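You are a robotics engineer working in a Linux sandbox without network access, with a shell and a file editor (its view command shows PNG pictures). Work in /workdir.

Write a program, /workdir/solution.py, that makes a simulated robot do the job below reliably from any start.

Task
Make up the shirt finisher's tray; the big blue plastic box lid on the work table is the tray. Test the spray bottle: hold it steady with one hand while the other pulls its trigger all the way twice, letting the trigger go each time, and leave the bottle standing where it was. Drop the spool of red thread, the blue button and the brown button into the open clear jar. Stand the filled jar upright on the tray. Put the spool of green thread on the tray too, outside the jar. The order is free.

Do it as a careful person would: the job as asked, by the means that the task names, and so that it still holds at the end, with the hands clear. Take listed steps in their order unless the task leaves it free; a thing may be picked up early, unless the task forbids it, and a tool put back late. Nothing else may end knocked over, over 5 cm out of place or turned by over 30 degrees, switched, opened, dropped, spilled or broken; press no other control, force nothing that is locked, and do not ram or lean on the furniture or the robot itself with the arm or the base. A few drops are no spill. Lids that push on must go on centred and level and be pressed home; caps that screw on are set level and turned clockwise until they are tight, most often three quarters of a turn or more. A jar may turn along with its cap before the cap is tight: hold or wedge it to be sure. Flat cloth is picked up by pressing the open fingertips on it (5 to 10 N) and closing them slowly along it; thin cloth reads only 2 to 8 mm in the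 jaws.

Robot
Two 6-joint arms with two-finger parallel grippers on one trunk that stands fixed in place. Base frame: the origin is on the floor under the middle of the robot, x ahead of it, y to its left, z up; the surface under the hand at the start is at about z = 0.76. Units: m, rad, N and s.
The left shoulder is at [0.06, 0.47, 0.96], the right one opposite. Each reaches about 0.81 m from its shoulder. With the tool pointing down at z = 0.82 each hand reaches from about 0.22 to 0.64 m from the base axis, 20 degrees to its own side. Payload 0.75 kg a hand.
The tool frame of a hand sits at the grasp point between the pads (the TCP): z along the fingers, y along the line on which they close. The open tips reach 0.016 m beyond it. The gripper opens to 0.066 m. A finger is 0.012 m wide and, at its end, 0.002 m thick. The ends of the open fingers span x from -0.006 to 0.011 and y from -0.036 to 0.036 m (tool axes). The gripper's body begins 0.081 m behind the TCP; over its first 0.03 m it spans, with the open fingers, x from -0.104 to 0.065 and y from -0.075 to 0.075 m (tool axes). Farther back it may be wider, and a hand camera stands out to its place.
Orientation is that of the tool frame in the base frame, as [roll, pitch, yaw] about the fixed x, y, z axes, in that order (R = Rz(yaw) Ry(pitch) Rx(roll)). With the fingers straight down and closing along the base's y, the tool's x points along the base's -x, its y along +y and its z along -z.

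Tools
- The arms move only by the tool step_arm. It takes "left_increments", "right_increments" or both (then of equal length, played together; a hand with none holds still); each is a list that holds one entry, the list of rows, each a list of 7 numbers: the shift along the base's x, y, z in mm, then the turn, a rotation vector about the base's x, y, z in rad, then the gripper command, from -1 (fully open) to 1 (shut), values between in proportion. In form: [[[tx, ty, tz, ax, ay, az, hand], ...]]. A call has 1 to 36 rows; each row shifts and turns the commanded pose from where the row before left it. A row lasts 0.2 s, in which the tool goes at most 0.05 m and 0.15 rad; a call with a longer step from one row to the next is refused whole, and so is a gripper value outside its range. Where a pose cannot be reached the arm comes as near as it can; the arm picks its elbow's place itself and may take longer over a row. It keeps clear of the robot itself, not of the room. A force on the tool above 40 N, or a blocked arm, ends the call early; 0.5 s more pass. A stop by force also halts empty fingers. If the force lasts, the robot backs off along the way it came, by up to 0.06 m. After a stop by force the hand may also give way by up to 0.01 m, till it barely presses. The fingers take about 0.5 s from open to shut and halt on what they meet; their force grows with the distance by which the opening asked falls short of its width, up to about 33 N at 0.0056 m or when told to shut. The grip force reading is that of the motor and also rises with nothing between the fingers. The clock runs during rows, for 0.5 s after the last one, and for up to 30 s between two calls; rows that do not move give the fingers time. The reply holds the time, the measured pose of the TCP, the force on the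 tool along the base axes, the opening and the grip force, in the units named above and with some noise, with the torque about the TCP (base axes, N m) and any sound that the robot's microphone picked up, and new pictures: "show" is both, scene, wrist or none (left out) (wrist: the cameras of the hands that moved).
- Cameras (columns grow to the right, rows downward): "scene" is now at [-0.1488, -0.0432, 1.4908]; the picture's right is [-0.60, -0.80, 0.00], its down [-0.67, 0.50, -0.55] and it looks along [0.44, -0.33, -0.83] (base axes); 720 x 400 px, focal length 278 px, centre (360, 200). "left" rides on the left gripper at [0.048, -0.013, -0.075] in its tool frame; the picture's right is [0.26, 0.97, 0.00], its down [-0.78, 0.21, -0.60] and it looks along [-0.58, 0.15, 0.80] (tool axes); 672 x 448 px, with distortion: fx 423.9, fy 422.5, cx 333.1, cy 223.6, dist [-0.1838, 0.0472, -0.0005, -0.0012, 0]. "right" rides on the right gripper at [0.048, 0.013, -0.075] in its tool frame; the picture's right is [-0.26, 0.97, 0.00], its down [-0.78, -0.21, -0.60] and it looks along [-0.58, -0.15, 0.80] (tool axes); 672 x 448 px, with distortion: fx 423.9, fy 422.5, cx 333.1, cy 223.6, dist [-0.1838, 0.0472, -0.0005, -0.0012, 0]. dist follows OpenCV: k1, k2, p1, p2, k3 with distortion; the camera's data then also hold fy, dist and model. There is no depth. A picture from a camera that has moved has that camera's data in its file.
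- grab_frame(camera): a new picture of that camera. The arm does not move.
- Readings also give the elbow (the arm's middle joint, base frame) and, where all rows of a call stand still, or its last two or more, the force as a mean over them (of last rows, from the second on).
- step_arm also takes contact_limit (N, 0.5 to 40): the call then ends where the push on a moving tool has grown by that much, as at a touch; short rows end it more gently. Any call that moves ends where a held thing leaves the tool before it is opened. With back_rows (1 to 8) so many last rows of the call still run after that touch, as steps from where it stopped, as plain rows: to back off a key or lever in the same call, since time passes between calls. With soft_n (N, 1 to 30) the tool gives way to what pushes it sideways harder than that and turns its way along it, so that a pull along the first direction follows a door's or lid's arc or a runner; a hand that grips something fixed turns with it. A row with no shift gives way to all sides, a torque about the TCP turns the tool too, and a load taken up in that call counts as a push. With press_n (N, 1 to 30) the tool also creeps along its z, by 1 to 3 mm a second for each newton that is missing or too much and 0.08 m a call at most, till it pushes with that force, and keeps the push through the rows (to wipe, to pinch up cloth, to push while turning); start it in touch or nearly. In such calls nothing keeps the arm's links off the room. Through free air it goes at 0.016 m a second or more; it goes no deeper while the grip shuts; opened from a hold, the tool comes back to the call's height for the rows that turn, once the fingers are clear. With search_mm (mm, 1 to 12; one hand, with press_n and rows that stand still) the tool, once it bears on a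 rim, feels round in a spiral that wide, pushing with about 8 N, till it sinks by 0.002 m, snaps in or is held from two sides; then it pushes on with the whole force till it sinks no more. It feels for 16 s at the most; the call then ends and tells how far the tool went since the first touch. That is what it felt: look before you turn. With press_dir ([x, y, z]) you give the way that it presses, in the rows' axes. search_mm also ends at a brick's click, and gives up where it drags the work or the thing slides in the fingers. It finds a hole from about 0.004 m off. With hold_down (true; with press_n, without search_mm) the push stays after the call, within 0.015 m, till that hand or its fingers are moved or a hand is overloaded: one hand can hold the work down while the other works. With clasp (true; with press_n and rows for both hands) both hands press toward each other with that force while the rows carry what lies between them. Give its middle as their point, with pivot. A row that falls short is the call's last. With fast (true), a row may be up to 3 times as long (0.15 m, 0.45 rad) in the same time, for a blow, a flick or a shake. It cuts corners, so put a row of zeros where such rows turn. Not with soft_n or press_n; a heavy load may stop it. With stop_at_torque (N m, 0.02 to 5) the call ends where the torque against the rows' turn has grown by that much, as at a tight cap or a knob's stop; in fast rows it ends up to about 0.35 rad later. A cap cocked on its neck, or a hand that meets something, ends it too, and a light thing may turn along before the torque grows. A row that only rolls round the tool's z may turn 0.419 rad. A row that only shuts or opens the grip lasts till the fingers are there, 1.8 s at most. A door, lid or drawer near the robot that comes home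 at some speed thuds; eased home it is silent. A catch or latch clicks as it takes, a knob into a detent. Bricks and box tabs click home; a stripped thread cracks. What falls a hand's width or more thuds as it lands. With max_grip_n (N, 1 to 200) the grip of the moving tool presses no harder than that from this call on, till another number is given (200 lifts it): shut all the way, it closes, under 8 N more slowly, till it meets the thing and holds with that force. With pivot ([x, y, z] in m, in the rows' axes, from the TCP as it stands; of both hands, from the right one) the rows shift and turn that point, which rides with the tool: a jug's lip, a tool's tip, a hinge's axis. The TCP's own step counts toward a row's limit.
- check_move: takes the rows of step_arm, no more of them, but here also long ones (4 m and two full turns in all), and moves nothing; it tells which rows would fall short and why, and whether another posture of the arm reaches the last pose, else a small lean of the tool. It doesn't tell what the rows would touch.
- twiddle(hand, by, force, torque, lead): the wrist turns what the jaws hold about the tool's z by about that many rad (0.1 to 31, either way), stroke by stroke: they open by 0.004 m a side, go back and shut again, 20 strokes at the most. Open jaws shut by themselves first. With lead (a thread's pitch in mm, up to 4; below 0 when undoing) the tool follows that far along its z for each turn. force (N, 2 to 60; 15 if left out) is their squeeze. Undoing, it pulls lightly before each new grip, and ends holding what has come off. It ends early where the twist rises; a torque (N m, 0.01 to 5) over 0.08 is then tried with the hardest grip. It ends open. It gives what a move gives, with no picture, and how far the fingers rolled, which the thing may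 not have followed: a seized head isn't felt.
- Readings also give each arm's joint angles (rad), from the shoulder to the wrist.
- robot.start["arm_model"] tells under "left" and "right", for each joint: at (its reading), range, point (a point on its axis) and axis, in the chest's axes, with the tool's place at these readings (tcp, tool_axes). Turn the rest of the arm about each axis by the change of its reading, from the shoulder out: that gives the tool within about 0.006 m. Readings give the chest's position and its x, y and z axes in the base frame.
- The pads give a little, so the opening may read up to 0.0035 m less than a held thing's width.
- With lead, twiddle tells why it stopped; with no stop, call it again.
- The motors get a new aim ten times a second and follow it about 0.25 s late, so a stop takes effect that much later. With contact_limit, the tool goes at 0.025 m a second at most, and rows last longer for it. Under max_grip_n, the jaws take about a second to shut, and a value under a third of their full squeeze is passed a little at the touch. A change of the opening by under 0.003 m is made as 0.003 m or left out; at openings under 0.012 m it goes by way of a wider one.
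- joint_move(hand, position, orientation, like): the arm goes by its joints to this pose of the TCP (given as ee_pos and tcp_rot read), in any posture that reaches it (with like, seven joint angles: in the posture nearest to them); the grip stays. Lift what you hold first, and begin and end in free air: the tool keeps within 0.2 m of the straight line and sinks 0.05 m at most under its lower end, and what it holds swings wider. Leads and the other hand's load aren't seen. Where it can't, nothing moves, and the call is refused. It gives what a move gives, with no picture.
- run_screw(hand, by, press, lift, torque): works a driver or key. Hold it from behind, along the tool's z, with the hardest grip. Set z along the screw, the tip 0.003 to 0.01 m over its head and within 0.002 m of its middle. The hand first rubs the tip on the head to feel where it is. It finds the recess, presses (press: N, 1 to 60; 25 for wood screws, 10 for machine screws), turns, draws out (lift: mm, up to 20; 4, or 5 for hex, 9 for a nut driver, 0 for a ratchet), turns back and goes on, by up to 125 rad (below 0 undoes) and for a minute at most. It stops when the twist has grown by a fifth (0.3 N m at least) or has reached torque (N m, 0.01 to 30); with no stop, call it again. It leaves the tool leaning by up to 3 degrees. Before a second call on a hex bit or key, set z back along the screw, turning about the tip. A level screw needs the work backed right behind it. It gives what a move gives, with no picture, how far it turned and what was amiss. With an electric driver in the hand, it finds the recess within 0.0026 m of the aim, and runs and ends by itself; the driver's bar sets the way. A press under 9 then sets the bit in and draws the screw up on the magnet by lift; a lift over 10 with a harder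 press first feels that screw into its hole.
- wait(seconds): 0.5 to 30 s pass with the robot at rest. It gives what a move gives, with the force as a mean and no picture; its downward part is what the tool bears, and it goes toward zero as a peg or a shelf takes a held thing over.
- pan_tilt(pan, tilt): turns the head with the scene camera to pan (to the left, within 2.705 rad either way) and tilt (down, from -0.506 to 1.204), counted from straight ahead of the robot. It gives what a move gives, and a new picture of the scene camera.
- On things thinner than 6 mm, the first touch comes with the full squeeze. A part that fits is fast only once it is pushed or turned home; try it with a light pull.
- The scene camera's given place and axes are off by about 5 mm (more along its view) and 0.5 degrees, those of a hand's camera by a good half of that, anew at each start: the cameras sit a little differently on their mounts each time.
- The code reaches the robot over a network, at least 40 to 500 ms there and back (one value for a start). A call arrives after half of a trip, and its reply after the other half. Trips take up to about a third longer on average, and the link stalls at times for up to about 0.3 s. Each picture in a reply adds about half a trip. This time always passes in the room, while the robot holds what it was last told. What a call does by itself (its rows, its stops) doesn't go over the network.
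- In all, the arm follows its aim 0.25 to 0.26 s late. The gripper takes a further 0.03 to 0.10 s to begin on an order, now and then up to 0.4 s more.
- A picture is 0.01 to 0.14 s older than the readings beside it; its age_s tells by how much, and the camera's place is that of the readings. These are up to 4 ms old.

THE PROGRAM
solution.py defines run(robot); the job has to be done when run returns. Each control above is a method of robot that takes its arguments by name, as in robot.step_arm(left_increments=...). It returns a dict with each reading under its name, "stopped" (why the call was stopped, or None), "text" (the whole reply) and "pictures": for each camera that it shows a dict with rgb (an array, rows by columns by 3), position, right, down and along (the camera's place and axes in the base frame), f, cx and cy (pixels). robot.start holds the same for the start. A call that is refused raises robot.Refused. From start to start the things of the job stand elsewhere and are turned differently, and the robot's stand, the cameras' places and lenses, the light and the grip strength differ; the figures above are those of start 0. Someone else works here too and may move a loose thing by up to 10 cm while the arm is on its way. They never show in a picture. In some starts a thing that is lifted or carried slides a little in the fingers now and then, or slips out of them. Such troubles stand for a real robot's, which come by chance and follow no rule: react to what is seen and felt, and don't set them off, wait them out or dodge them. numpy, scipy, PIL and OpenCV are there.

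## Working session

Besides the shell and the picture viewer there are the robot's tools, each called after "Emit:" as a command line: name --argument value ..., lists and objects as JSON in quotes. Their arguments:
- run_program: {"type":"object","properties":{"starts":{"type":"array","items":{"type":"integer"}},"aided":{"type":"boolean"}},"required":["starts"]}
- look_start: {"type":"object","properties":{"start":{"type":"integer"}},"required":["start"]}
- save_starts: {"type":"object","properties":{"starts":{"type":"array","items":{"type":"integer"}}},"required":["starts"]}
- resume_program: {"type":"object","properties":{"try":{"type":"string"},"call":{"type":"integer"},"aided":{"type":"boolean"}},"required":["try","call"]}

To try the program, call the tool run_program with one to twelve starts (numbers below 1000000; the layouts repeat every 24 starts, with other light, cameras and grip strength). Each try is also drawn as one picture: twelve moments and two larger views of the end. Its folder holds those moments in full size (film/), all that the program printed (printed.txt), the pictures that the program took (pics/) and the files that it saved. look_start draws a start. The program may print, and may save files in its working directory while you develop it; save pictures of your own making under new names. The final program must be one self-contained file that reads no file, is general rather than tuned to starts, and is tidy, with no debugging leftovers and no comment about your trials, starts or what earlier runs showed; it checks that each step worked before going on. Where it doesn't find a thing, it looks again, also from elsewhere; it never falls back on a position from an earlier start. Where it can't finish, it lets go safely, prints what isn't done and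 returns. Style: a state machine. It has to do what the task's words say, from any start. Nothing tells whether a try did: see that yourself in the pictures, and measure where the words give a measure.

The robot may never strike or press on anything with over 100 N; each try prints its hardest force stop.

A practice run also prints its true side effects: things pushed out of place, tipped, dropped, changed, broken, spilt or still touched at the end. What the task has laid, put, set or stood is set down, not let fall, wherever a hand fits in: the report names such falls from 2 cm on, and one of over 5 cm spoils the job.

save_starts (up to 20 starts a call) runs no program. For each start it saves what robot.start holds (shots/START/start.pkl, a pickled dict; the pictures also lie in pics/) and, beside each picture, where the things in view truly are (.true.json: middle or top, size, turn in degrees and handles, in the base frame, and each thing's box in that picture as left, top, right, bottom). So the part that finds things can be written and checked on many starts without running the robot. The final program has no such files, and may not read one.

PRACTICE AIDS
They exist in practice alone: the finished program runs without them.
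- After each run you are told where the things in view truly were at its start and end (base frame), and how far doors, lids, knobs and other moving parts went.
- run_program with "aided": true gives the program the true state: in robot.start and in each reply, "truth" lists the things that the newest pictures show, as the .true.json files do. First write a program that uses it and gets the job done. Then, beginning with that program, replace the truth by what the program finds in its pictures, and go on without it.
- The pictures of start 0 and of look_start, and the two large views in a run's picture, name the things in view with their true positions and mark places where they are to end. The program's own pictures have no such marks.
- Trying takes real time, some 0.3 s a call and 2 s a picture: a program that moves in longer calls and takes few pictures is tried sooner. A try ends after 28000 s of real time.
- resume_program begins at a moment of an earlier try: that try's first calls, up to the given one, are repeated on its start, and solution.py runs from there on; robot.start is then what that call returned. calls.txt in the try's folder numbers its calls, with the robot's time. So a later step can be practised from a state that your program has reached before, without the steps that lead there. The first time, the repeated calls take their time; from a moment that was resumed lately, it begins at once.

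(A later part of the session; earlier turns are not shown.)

View /workdir/dev/scenes0.png

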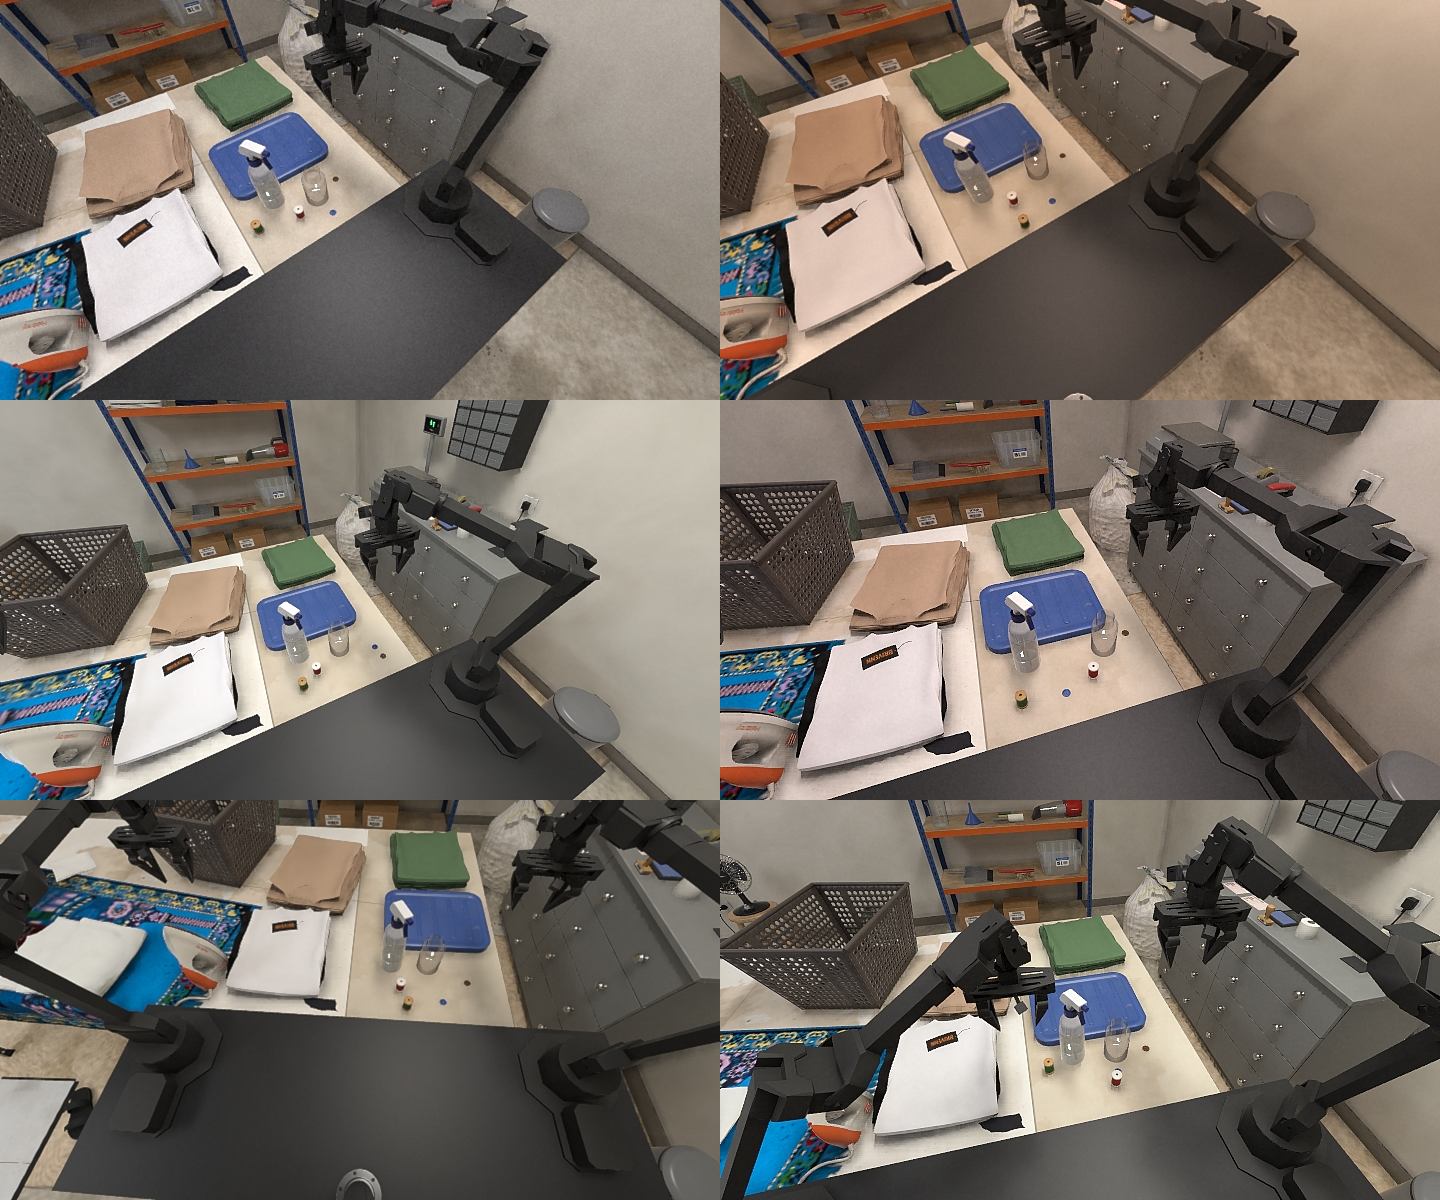

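View /workdir/dev/scenes1.png

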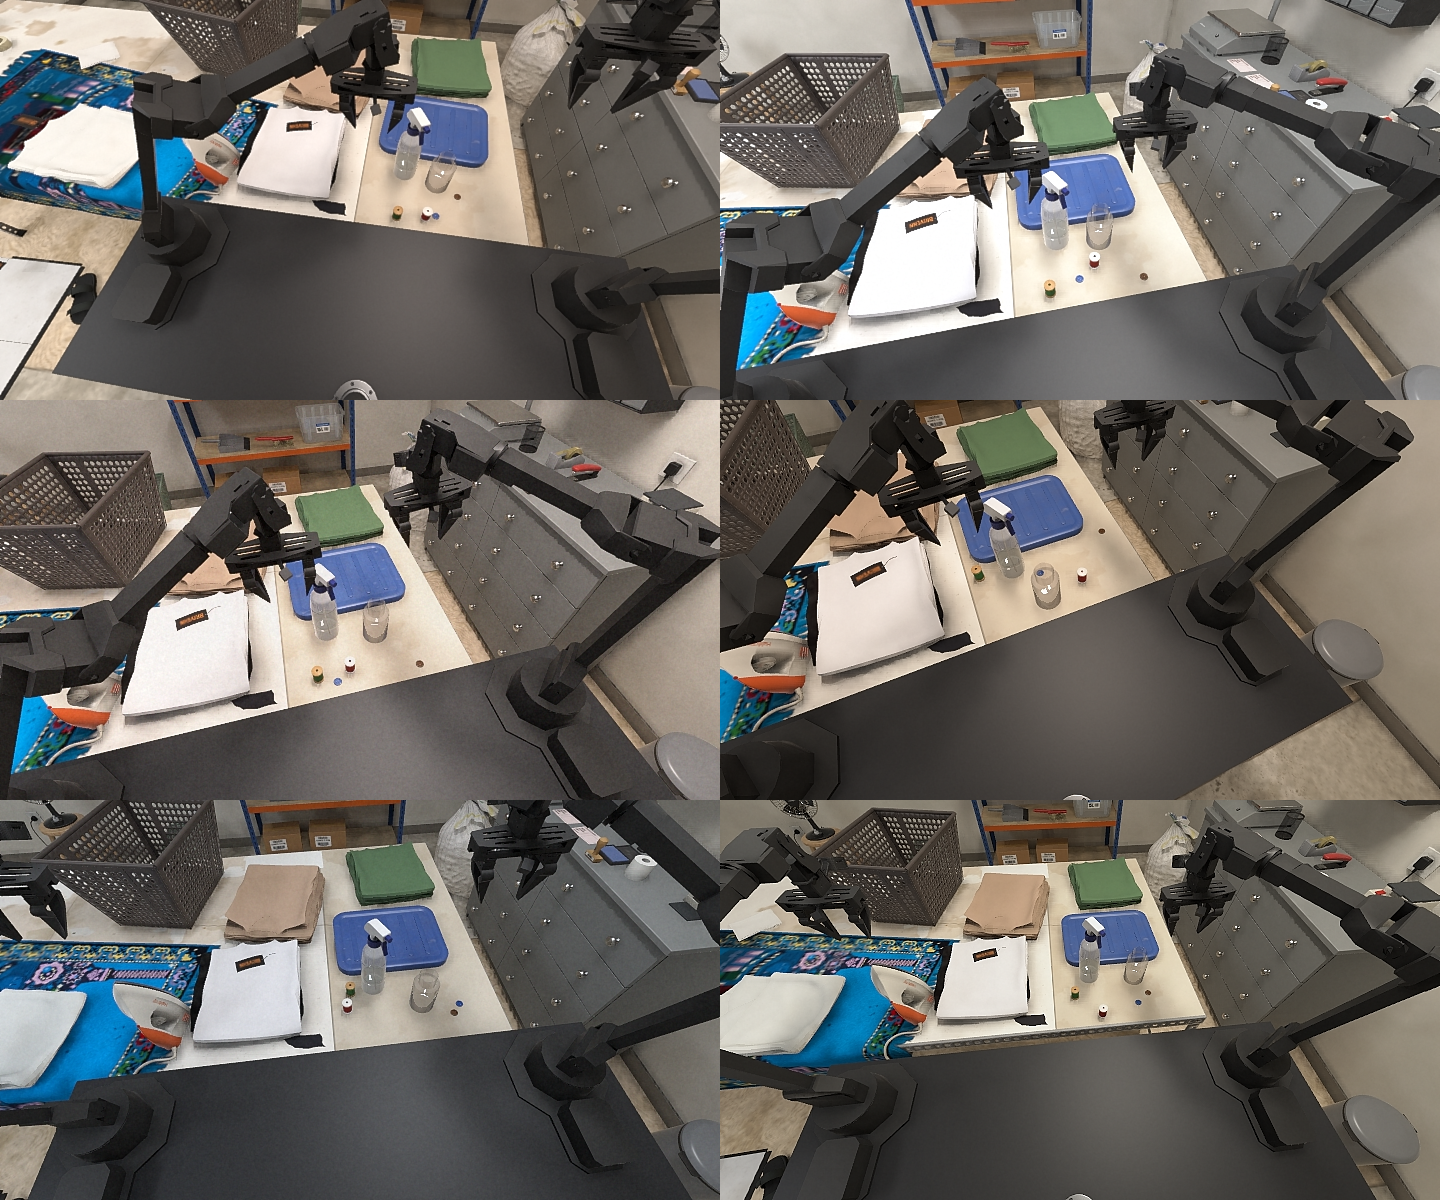

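View /workdir/dev/scenes2.png

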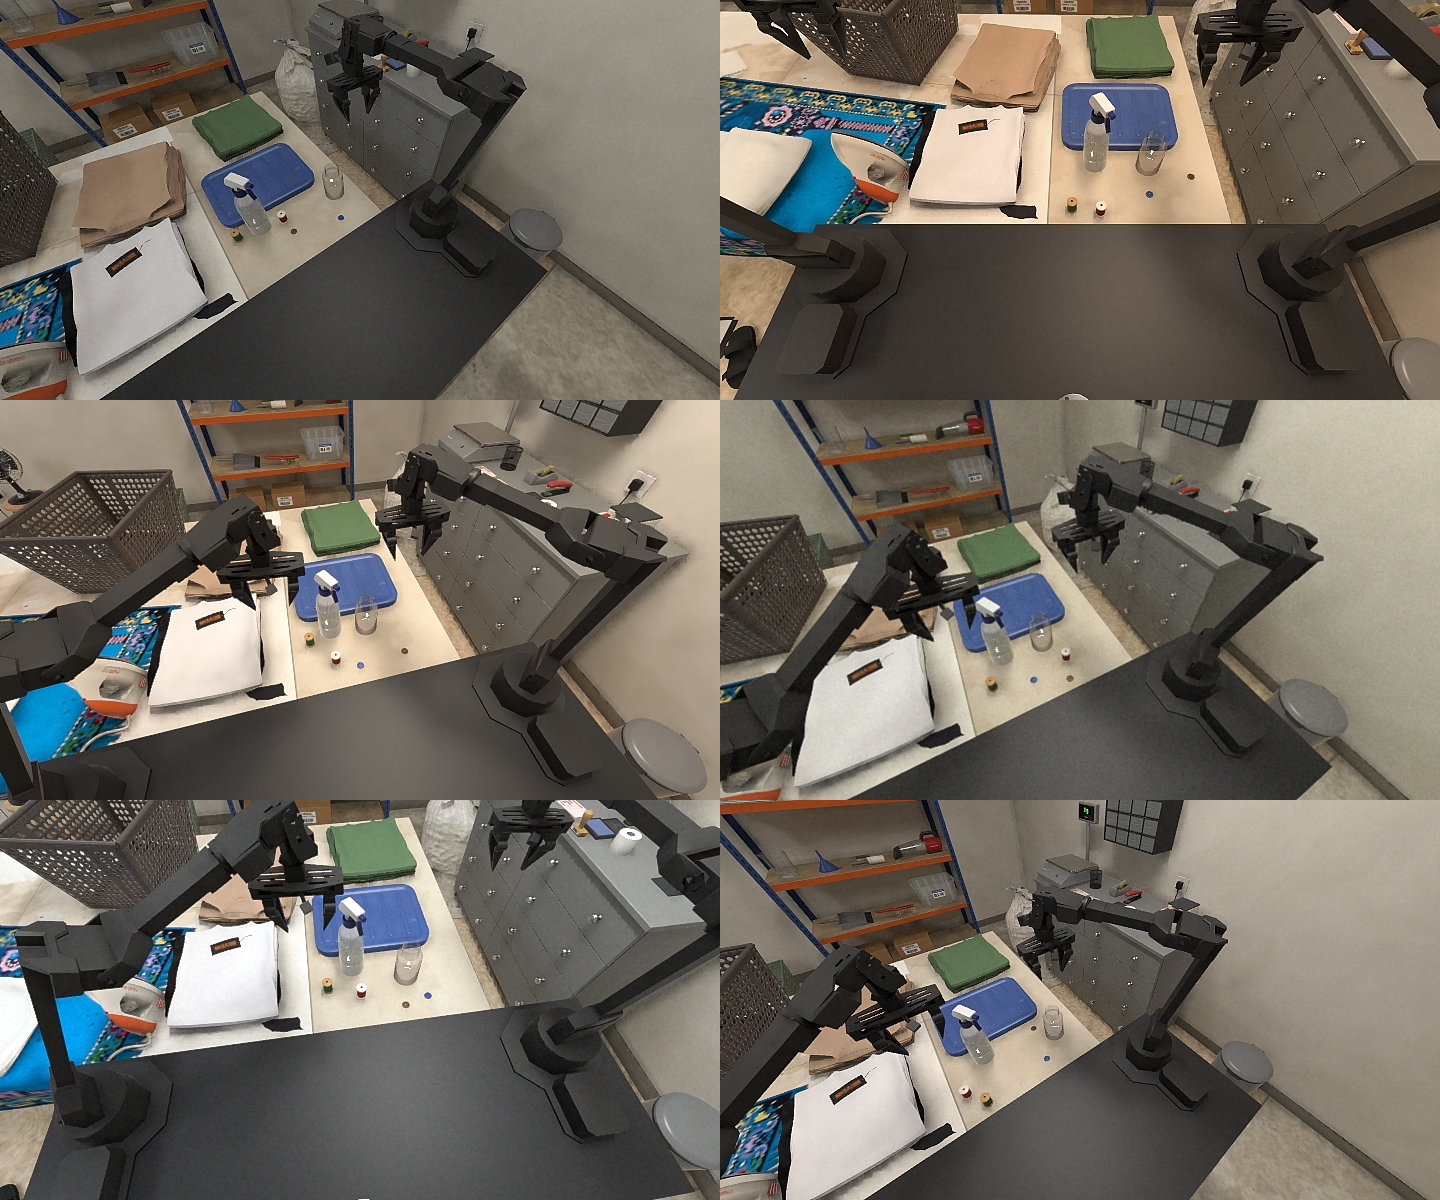

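View /workdir/dev/scenes3.png

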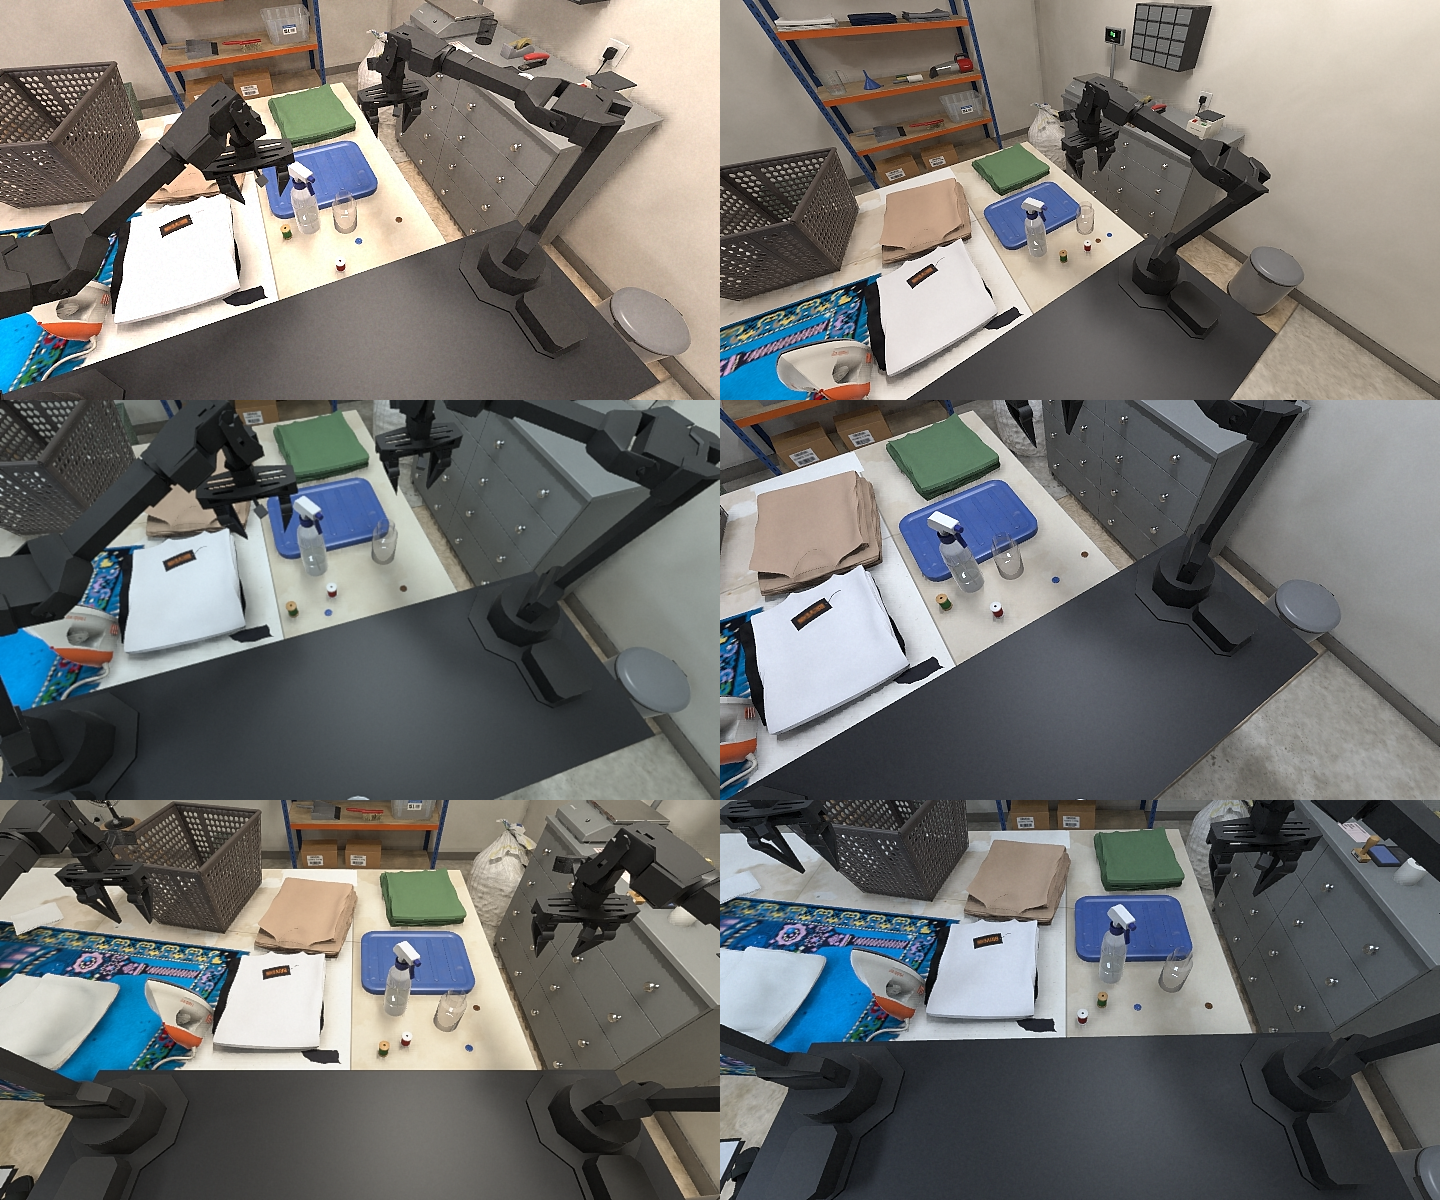

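```bash
cd /workdir && python3 -c "
import pickle,cv2,numpy as np
d=pickle.load(open('shots/3/start.pkl','rb'))
im=d['pictures']['scene']['rgb'][150:350,230:470,::-1]
cv2.imwrite('dev/z.png',cv2.resize(im,None,fx=5,fy=5,interpolation=cv2.INTER_CUBIC))
ims=[pickle.load(open(f'shots/{s}/start.pkl','rb'))['pictures'][c]['rgb'] for s,c in [(7,'right'),(7,'left'),(14,'right'),(14,'left')]]
cv2.imwrite('dev/z2.png',np.vstack([np.hstack(ims[:2]),np.hstack(ims[2:])])[...,::-1])
"
```

```text
(no output)
```

View /workdir/dev/z.png

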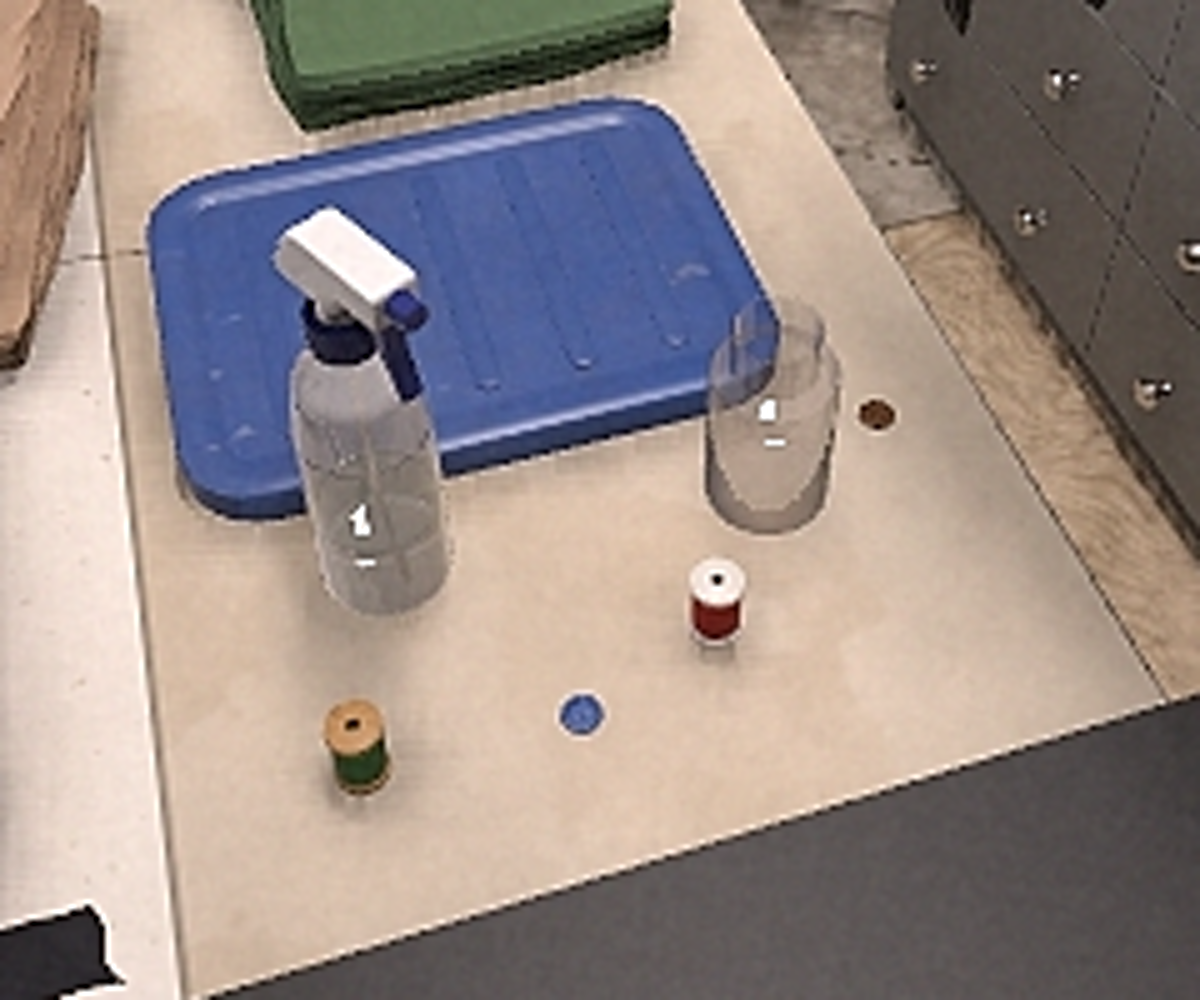

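View /workdir/dev/z2.png

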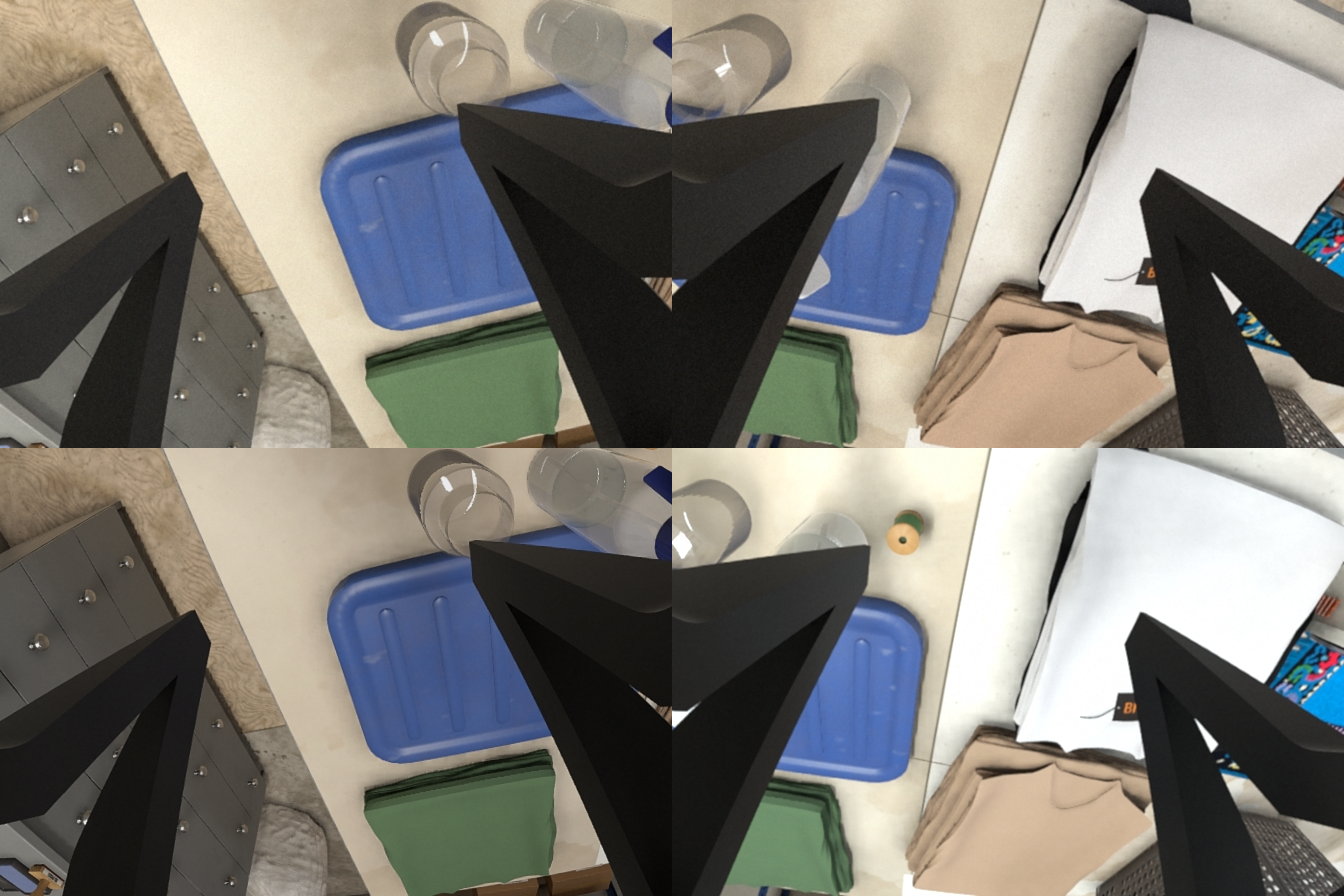

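```bash
cd /workdir && cat > dev/xlib.py <<'E'
import pickle, time
import numpy as np, cv2
from scipy.spatial.transform import Rotation as Rot
np.set_printoptions(precision=4, suppress=True, linewidth=160)
def rv(v): return Rot.from_rotvec(v).as_matrix()
def Rx(a): return rv([a,0,0])
def Ry(a): return rv([0,a,0])
def Rz(a): return rv([0,0,a])
def logR(R): return Rot.from_matrix(R).as_rotvec()
def unit(v): v=np.asarray(v,float); return v/np.linalg.norm(v)
DOWN=np.diag([-1.,1,-1])
SH={'left':np.array([.06,.47,.96]),'right':np.array([.06,-.47,.96])}
SG={'left':-1.,'right':1.}
def fk(side,q):
    s=SG[side]
    R=Rz(s*q[0])@Ry(q[1]); e=SH[side]+R@[.05955,0,.3]
    R=R@Ry(q[3]); w=e+R@[0,0,.3]
    R=R@Rz(s*q[4])@Ry(q[5])@Rz(s*q[6])
    return w+R@[0,0,.2],R
def pose(r,side):
    return np.array(r[side+'_ee_pos']),Rot.from_euler('xyz',r[side+'_tcp_rot']).as_matrix()
def frame(z,y):
    z=unit(z); y=np.asarray(y,float); y=unit(y-z*(y@z)); return np.column_stack([np.cross(y,z),y,z])
class X:
    def __init__(s,robot):
        s.r=robot; s.last=robot.start; s.log=[('start',None,robot.start)]
        s.cmd={k:pose(robot.start,k) for k in SH}; s.g={k:-1. for k in SH}
    def call(s,name,**kw):
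        r=getattr(s.r,name)(**kw)
        s.log.append((name,dict(kw,cmd=dict(s.cmd)),r))
        if 'left_ee_pos' in r: s.last=r
        if r.get('stopped'): print('STOPPED',r['stopped'])
        return r
    def rows(s,side,p,R,g=None,step=.03,astep=.12,hold=0):
        p0,R0=s.cmd[side]
        if g is not None: s.g[side]=g
        d=np.asarray(p)-p0; w=logR(R@R0.T)
        n=int(max(1,np.ceil(np.linalg.norm(d)/step),np.ceil(np.linalg.norm(w)/astep)))
        s.cmd[side]=(np.array(p,float),R)
        return [[*map(float,d*1000/n),*map(float,w/n),float(s.g[side])]]*n+[[0,0,0,0,0,0,float(s.g[side])]]*hold
    def go(s,side,p,R,g=None,step=.03,astep=.12,hold=0,**kw):
        rows=s.rows(side,p,R,g,step,astep,hold)
        for i in range(0,len(rows),36):
            r=s.call('step_arm',**{side+'_increments':[rows[i:i+36]]},**kw)
        s.show(side); return r
    def show(s,side):
        pm,Rm=pose(s.last,side); p,R=s.cmd[side]
        print(len(s.log)-1,side,'t',s.last['t'],'cmd',p,'err mm',np.round((pm-p)*1000,1),'deg',np.round(np.degrees(logR(Rm@R.T)),1),'q',s.last[side+'_joint angles'],'F',s.last[side+'_ft_force'],'gap',s.last[side+'_finger_gap'],s.last[side+'_grasp_force'])
    def pic(s,cam): return s.call('grab_frame',camera=cam)
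    def save(s): pickle.dump(s.log,open('log.pkl','wb'))
E
cat > dev/e1.py <<'E'
def run(robot):
    x=X(robot)
    try:
        for k in SH: print(k,fk(k,robot.start[k+'_joint angles']),pose(robot.start,k))
        r=x.call('pan_tilt',pan=-0.25,tilt=0.9); print(r['text'])
        p,R=x.cmd['right']
        for i in range(3): r=x.go('right',p,R)
        print(r['text'])
        for i in range(4): x.go('right',p+[0,0,.002*(i+1)],R)
        x.go('right',p,R)
        r=x.call('check_move',right_increments=[[[500,0,0,0,0,0,-1]]]); print(r)
        for P,R in [([.25,-.25,1.05],DOWN),([.25,-.25,1.05],Ry(.4)@DOWN),([.25,-.22,1.0],Ry(.4)@DOWN),([.25,-.22,1.0],Rz(.8)@Ry(.2)@DOWN),([.25,-.22,1.0],Rz(-.8)@Ry(.2)@DOWN),
                    ([.30,-.226,.95],DOWN),([.337,-.226,.94],DOWN),([.337,-.226,.94],Rz(.7)@DOWN),([.337,-.3,.96],Rz(1.5)@DOWN),([.33,-.25,1.0],Rz(1.2)@Ry(-.6)@DOWN)]:
            x.go('right',P,R,hold=2); r=x.pic('right'); x.pic('scene')
        print(r['text'])
    finally:
        x.save()
E
cat dev/xlib.py dev/e1.py > solution.py
```

```text
(no output)
```

Emit:
run_program --starts '[0]' --aided true

```text
start 0: the program ran to its end; ended at 49 s after 40 calls; force stops 0; side effects: none; picture: runs/004_start0/film.png
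truly, at the start (base frame, m): spray bottle middle [0.41, -0.11, 0.86], turned -180.0 degrees; spray trigger middle [0.375, -0.129, 0.967], turned to -0.0 degrees (shut 0.0, open 20.0); thread spool middle [0.31, -0.149, 0.781], turned -165.0 degrees; pin jar middle [0.337, -0.226, 0.826], turned -86.0 degrees; button middle [0.262, -0.234, 0.762], turned -87.0 degrees; button middle [0.365, -0.313, 0.762], turned -10.0 degrees; box lid middle [0.6, -0.19, 0.772], turned -90.0 degrees; thread spool middle [0.341, -0.027, 0.781], turned 89.0 degrees; iron heat dial middle [0.307, 0.457, 0.853], turned to 0.0 degrees (shut 0.0, open 270.0); iron middle [0.3, 0.455, 0.867], turned -166.0 degrees; spray head middle [0.398, -0.114, 0.892], turned 180.0 degrees; folded white shirt middle [0.417, 0.24, 0.795], its own corners (two of the hem, then the upper outer ends) [[0.584, 0.267, 0.792], [0.581, 0.212, 0.793], [0.52, 0.257, 0.791], [0.516, 0.214, 0.796]], the middle of its top edge [0.606, 0.237, 0.789], 26% lying open; hang tag middle [0.516, 0.254, 0.803], its own corners [[0.55, 0.219, 0.8], [0.528, 0.301, 0.8], [0.483, 0.289, 0.803], [0.505, 0.207, 0.803]], 100% lying open; stiff black shirt middle [0.458, 0.26, 0.779], turned -87.0 degrees; tag string middle [0.541, 0.197, 0.802]
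truly, at the end (base frame, m): spray bottle middle [0.41, -0.11, 0.86], turned -180.0 degrees; spray trigger middle [0.375, -0.129, 0.967], turned to -0.0 degrees (shut 0.0, open 20.0); thread spool middle [0.31, -0.149, 0.781], turned -165.0 degrees; pin jar middle [0.337, -0.226, 0.826], turned -86.0 degrees; button middle [0.262, -0.234, 0.762], turned -87.0 degrees; box lid middle [0.6, -0.19, 0.772], turned -90.0 degrees; thread spool middle [0.341, -0.027, 0.781], turned 89.0 degrees; spray head middle [0.398, -0.114, 0.892], turned 180.0 degrees; iron heat dial middle [0.307, 0.457, 0.853], turned to 0.0 degrees (shut 0.0, open 270.0); iron middle [0.3, 0.455, 0.867], turned -166.0 degrees; folded white shirt middle [0.417, 0.24, 0.795], its own corners (two of the hem, then the upper outer ends) [[0.584, 0.267, 0.792], [0.581, 0.212, 0.793], [0.52, 0.257, 0.791], [0.516, 0.214, 0.796]], the middle of its top edge [0.606, 0.237, 0.789], 26% lying open; hang tag middle [0.516, 0.254, 0.803], its own corners [[0.55, 0.219, 0.8], [0.528, 0.301, 0.8], [0.483, 0.289, 0.803], [0.505, 0.207, 0.803]], 100% lying open; stiff black shirt middle [0.458, 0.26, 0.779], turned -87.0 degrees; stiff black shirt middle [0.445, 0.228, 0.766], turned -89.0 degrees; tag string middle [0.541, 0.197, 0.802]; cloth offcut middle [0.249, 0.097, 0.761], its own corners [[0.234, 0.126, 0.76], [0.227, 0.043, 0.76], [0.269, 0.057, 0.761], [0.264, 0.157, 0.761]], 100% lying open
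truly, parts that move: spray trigger turns from 0 (shut) to 20 (open) degrees: -0 at the start, -0 to -0 on the way, -0 at the end; iron heat dial turns from 0 (shut) to 270 (open) degrees: 0 at the start, 0 to 0 on the way, 0 at the end
_corners': [[0.584, 0.267, 0.792], [0.581, 0.212, 0.793], [0.52, 0.257, 0.791], [0.516, 0.214, 0.796]], 'lies_open': 0.26, 'neck': [0.606, 0.237, 0.789]}, {'name': 'hang tag', 'centre': [0.516, 0.254, 0.803], 'corners': [[0.55, 0.219, 0.8], [0.528, 0.301, 0.8], [0.483, 0.289, 0.803], [0.505, 0.207, 0.803]], 'top_z': 0.805, 'own_corners': [[0.55, 0.219, 0.8], [0.528, 0.301, 0.8], [0.483, 0.289, 0.803], [0.505, 0.207, 0.803]], 'lies_open': 1.0}, {'name': 'stiff black shirt', 'centre': [0.458, 0.26, 0.779], 'size': [0.302, 0.292, 0.014], 'yaw': -87.0, 'tilt': 0, 'foot_top_z': [0.772, 0.786]}, {'name': 'tag string', 'centre': [0.541, 0.197, 0.802], 'corners': [[0.549, 0.177, 0.801], [0.527, 0.213, 0.801], [0.527, 0.213, 0.801], [0.549, 0.177, 0.801]], 'top_z': 0.803}], 'pictures': {}}
11 right t 13.5 cmd [ 0.25 -0.25  1.05] err mm [ 1.8  1.9 -2. ] deg [-1.   0.6 -0.1] q [0.86, -0.202, 0.0, 1.834, -0.003, 1.531, 0.86] F [9.2, 9.1, 3.4] gap 0.066 0.2
14 right t 16.8 cmd [ 0.25 -0.25  1.05] err mm [-1.8 -0.7  1.5] deg [-0.1 -0.7 -0.1] q [0.695, -0.051, 0.0, 1.709, 0.248, 1.782, 0.71] F [-10.8, -6.5, -6.9] gap 0.066 0.1
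17 right t 19.8 cmd [ 0.25 -0.22  1.  ] err mm [ 1.  -0.6  3.4] deg [ 0.2 -0.9  0. ] q [0.752, 0.042, 0.0, 1.759, 0.262, 1.625, 0.726] F [1.1, 0.2, 6.0] gap 0.066 0.1
20 right t 23.8 cmd [ 0.25 -0.22  1.  ] err mm [ 1.2  0.1 -5.3] deg [-0.6  0.7 -0.6] q [0.902, 0.019, 0.0, 1.782, 0.024, 1.555, 0.108] F [10.7, 10.8, 3.3] gap 0.066 0.0
23 right t 29.2 cmd [ 0.25 -0.22  1.  ] err mm [-0.3  1.4 -3.7] deg [-1.5  0.5  0.3] q [0.806, -0.113, 0.0, 1.929, 0.192, 1.349, 1.557] F [9.7, 10.3, 3.0] gap 0.066 0.1
26 right t 33.1 cmd [ 0.3   -0.226  0.95 ] err mm [-1.6  0.4  5.6] deg [ 0.2 -0.5 -0. ] q [0.799, -0.003, 0.0, 1.932, -0.003, 1.206, 0.799] F [-0.2, 1.0, 6.1] gap 0.066 0.0
29 right t 36.0 cmd [ 0.337 -0.226  0.94 ] err mm [-4.1 -1.6  1. ] deg [-0.3 -0.   0.1] q [0.73, 0.094, 0.0, 1.861, -0.003, 1.19, 0.728] F [-9.7, -7.0, 0.2] gap 0.066 0.0
32 right t 39.8 cmd [ 0.337 -0.226  0.94 ] err mm [-2.5 -0.2  1.4] deg [ 0.3 -0.1 -0.1] q [0.724, 0.096, 0.0, 1.857, 0.003, 1.185, 0.024] F [-0.2, 1.2, 3.8] gap 0.066 0.1
35 right t 43.8 cmd [ 0.337 -0.3    0.96 ] err mm [ 0.4  0.9 -3.3] deg [-0.   1.5  0. ] q [0.545, -0.033, 0.0, 1.963, 0.014, 1.234, -0.962] F [11.1, 8.1, -1.8] gap 0.066 0.1
38 right t 47.5 cmd [ 0.33 -0.25  1.  ] err mm [-0.5 -1.1 -4. ] deg [-0.3  1.5  0.4] q [0.456, -0.267, 0.0, 2.185, 0.539, 0.862, -1.028] F [11.8, 6.7, 2.2] gap 0.066 0.0
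taken
```

```bash
cd /workdir && ls runs/004_start0 runs/004_start0/pics && cut -c1-330 runs/004_start0/printed.txt | head -80; cat runs/004_start0/calls.txt | head -20
```

```text
runs/004_start0:
calls.txt
film
film.png
log.pkl
pics
printed.txt
solution.py

runs/004_start0/pics:
000_left.json
000_left.png
000_right.json
000_right.png
000_scene.json
000_scene.png
001_scene.json
001_scene.png
014_right.json
014_right.png
015_scene.json
015_scene.png
017_right.json
017_right.png
018_scene.json
018_scene.png
020_right.json
020_right.png
021_scene.json
021_scene.png
023_right.json
023_right.png
024_scene.json
024_scene.png
026_right.json
026_right.png
027_scene.json
027_scene.png
029_right.json
029_right.png
030_scene.json
030_scene.png
032_right.json
032_right.png
033_scene.json
033_scene.png
035_right.json
035_right.png
036_scene.json
036_scene.png
038_right.json
038_right.png
039_scene.json
039_scene.png
041_right.json
041_right.png
042_scene.json
042_scene.png
left (array([0.3955, 0.4707, 1.0745]), array([[-0.9999,  0.003 , -0.0134],
       [ 0.003 ,  1.    , -0.    ],
       [ 0.0134, -0.0001, -0.9999]])) (array([0.3957, 0.4707, 1.0745]), array([[-0.9999,  0.0016, -0.014 ],
       [ 0.0016,  1.    ,  0.0006],
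       [ 0.014 ,  0.0006, -0.9999]]))
right (array([ 0.355 , -0.3532,  1.079 ]), array([[-1.    , -0.    , -0.0078],
       [ 0.    ,  1.    , -0.0031],
       [ 0.0078, -0.0031, -1.    ]])) (array([ 0.3548, -0.3533,  1.0789]), array([[-1.    , -0.0006, -0.008 ],
       [-0.0006,  1.    , -0.0036],
       [ 0.008 , -0.0036, -1.    ]]))
t: 1.5
left_ee_pos: [0.3957, 0.4705, 1.0745]
left_tcp_rot: [-3.14, -0.014, 3.14]
left_ft_force: [3.9, -1.0, 4.9]
left_moment: [0.1, 0.34, 0.04]
left_finger_gap: 0.066
left_grasp_force: 0.1
left_joint angles: [-0.002, -0.07, 0.0, 1.604, 0.002, 1.621, -0.005]
left_elbow: [0.0991, 0.47, 1.2629]
right_ee_pos: [0.3548, -0.3533, 1.0789]
right_tcp_rot: [-3.136, -0.008, -3.141]
right_ft_force: [2.9, 1.3, 4.1]
right_moment: [-0.21, 0.31, -0.03]
right_finger_gap: 0.066
right_grasp_force: 0.2
right_joint angles: [0.377, -0.133, 0.0, 1.658, 0.0, 1.625, 0.377]
right_elbow: [0.0779, -0.4629, 1.265]
chest position: [0.0, -0.0002, 0.96]
chest axes: [[1.0, 0.0, 0.0], [0.0, 1.0, 0.0], [0.0, 0.0, 1.0]]
head pan, tilt: [-0.25, 0.899]
2 right t 2.8 cmd [ 0.3548 -0.3533  1.0789] err mm [0. 0. 0.] deg [-0.1 -0.   0. ] q [0.377, -0.133, 0.0, 1.658, 0.0, 1.625, 0.377] F [2.0, 1.1, 3.3] gap 0.066 0.0
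3 right t 4.0 cmd [ 0.3548 -0.3533  1.0789] err mm [0. 0. 0.] deg [-0.1 -0.   0. ] q [0.377, -0.133, 0.0, 1.658, 0.0, 1.625, 0.377] F [1.5, 1.8, 3.1] gap 0.066 0.0
4 right t 5.1 cmd [ 0.3548 -0.3533  1.0789] err mm [0. 0. 0.] deg [-0.1 -0.   0. ] q [0.377, -0.133, 0.0, 1.658, 0.0, 1.625, 0.377] F [3.0, 1.6, 2.6] gap 0.066 0.1
t: 5.1
left_ee_pos: [0.3957, 0.4705, 1.0745]
left_tcp_rot: [-3.14, -0.014, 3.14]
left_ft_force: [3.6, -0.5, 3.5]
left_mean force: [3.69, -0.53, 4.0]
left_moment: [0.11, 0.34, -0.01]
left_finger_gap: 0.066
left_grasp_force: 0.1
left_joint angles: [-0.002, -0.07, 0.0, 1.604, 0.002, 1.621, -0.005]
left_elbow: [0.0991, 0.47, 1.2629]
right_ee_pos: [0.3548, -0.3533, 1.0789]
right_tcp_rot: [-3.136, -0.008, -3.141]
right_ft_force: [3.0, 1.6, 2.6]
right_mean force: [2.84, 1.39, 3.42]
right_moment: [-0.21, 0.32, -0.01]
right_finger_gap: 0.066
right_grasp_force: 0.1
right_joint angles: [0.377, -0.133, 0.0, 1.658, 0.0, 1.625, 0.377]
right_elbow: [0.0779, -0.4629, 1.265]
right joints allow a turn about the tool's z of: [2.618, -3.316]
chest position: [0.0, -0.0002, 0.96]
chest axes: [[1.0, 0.0, 0.0], [0.0, 1.0, 0.0], [0.0, 0.0, 1.0]]
head pan, tilt: [-0.25, 0.899]
5 right t 6.2 cmd [ 0.3548 -0.3533  1.0809] err mm [ 0.  0. -2.] deg [-0.1 -0.   0. ] q [0.377, -0.133, 0.0, 1.658, 0.0, 1.625, 0.377] F [-3.2, -0.5, -5.7] gap 0.066 0.0
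6 right t 7.3 cmd [ 0.3548 -0.3533  1.0829] err mm [-0.1 -0.1 -2.7] deg [-0.1 -0.   0. ] q [0.377, -0.133, 0.0, 1.655, 0.0, 1.63, 0.377] F [-6.6, -1.7, -8.5] gap 0.066 0.1
7 right t 8.5 cmd [ 0.3548 -0.3533  1.0849] err mm [-0.4 -0.2 -2.5] deg [-0.1 -0.   0. ] q [0.377, -0.133, 0.0, 1.648, 0.0, 1.639, 0.377] F [-5.6, -2.4, -7.9] gap 0.066 0.1
8 right t 9.6 cmd [ 0.3548 -0.3533  1.0869] err mm [-0.1 -0.1 -2.7] deg [-0.1 -0.   0. ] q [0.377, -0.133, 0.0, 1.641, 0.0, 1.644, 0.377] F [-6.3, -1.6, -8.9] gap 0.066 0.0
9 right t 10.7 cmd [ 0.3548 -0.3533  1.0789] err mm [0.5 0.2 1.5] deg [ 0.  -0.2 -0. ] q [0.377, -0.133, 0.0, 1.655, 0.0, 1.628, 0.377] F [7.1, 3.2, 7.0] gap 0.066 0.1
{'stopped': None, 'text': 'right hand would fall short: row 1 (row 1: the arm is stretched; short by 0.294 m and 0.0 rad; no clear posture reaches the last pose from here)', 'right hand would fall short': 'row 1 (row 1: the arm is stretched; short by 0.294 m and 0.0 rad; no clear posture reaches the last pose from here)', 'truth
11 right t 13.5 cmd [ 0.25 -0.25  1.05] err mm [ 1.8  1.9 -2. ] deg [-1.   0.6 -0.1] q [0.86, -0.202, 0.0, 1.834, -0.003, 1.531, 0.86] F [9.2, 9.1, 3.4] gap 0.066 0.2
14 right t 16.8 cmd [ 0.25 -0.25  1.05] err mm [-1.8 -0.7  1.5] deg [-0.1 -0.7 -0.1] q [0.695, -0.051, 0.0, 1.709, 0.248, 1.782, 0.71] F [-10.8, -6.5, -6.9] gap 0.066 0.1
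17 right t 19.8 cmd [ 0.25 -0.22  1.  ] err mm [ 1.  -0.6  3.4] deg [ 0.2 -0.9  0. ] q [0.752, 0.042, 0.0, 1.759, 0.262, 1.625, 0.726] F [1.1, 0.2, 6.0] gap 0.066 0.1
20 right t 23.8 cmd [ 0.25 -0.22  1.  ] err mm [ 1.2  0.1 -5.3] deg [-0.6  0.7 -0.6] q [0.902, 0.019, 0.0, 1.782, 0.024, 1.555, 0.108] F [10.7, 10.8, 3.3] gap 0.066 0.0
23 right t 29.2 cmd [ 0.25 -0.22  1.  ] err mm [-0.3  1.4 -3.7] deg [-1.5  0.5  0.3] q [0.806, -0.113, 0.0, 1.929, 0.192, 1.349, 1.557] F [9.7, 10.3, 3.0] gap 0.066 0.1
26 right t 33.1 cmd [ 0.3   -0.226  0.95 ] err mm [-1.6  0.4  5.6] deg [ 0.2 -0.5 -0. ] q [0.799, -0.003, 0.0, 1.932, -0.003, 1.206, 0.799] F [-0.2, 1.0, 6.1] gap 0.066 0.0
29 right t 36.0 cmd [ 0.337 -0.226  0.94 ] err mm [-4.1 -1.6  1. ] deg [-0.3 -0.   0.1] q [0.73, 0.094, 0.0, 1.861, -0.003, 1.19, 0.728] F [-9.7, -7.0, 0.2] gap 0.066 0.0
32 right t 39.8 cmd [ 0.337 -0.226  0.94 ] err mm [-2.5 -0.2  1.4] deg [ 0.3 -0.1 -0.1] q [0.724, 0.096, 0.0, 1.857, 0.003, 1.185, 0.024] F [-0.2, 1.2, 3.8] gap 0.066 0.1
35 right t 43.8 cmd [ 0.337 -0.3    0.96 ] err mm [ 0.4  0.9 -3.3] deg [-0.   1.5  0. ] q [0.545, -0.033, 0.0, 1.963, 0.014, 1.234, -0.962] F [11.1, 8.1, -1.8] gap 0.066 0.1
38 right t 47.5 cmd [ 0.33 -0.25  1.  ] err mm [-0.5 -1.1 -4. ] deg [-0.3  1.5  0.4] q [0.456, -0.267, 0.0, 2.185, 0.539, 0.862, -1.028] F [11.8, 6.7, 2.2] gap 0.066 0.0
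taken
1 1.5 s pan_tilt
2 2.8 s step_arm
3 4.0 s step_arm
4 5.1 s step_arm
5 6.2 s step_arm
6 7.3 s step_arm
7 8.5 s step_arm
8 9.6 s step_arm
9 10.7 s step_arm
10 11.1 s check_move
11 13.5 s step_arm
12 13.9 s grab_frame
13 14.5 s grab_frame
14 16.8 s step_arm
15 17.2 s grab_frame
16 17.9 s grab_frame
17 19.8 s step_arm
18 20.2 s grab_frame
19 20.9 s grab_frame
20 23.8 s step_arm
```

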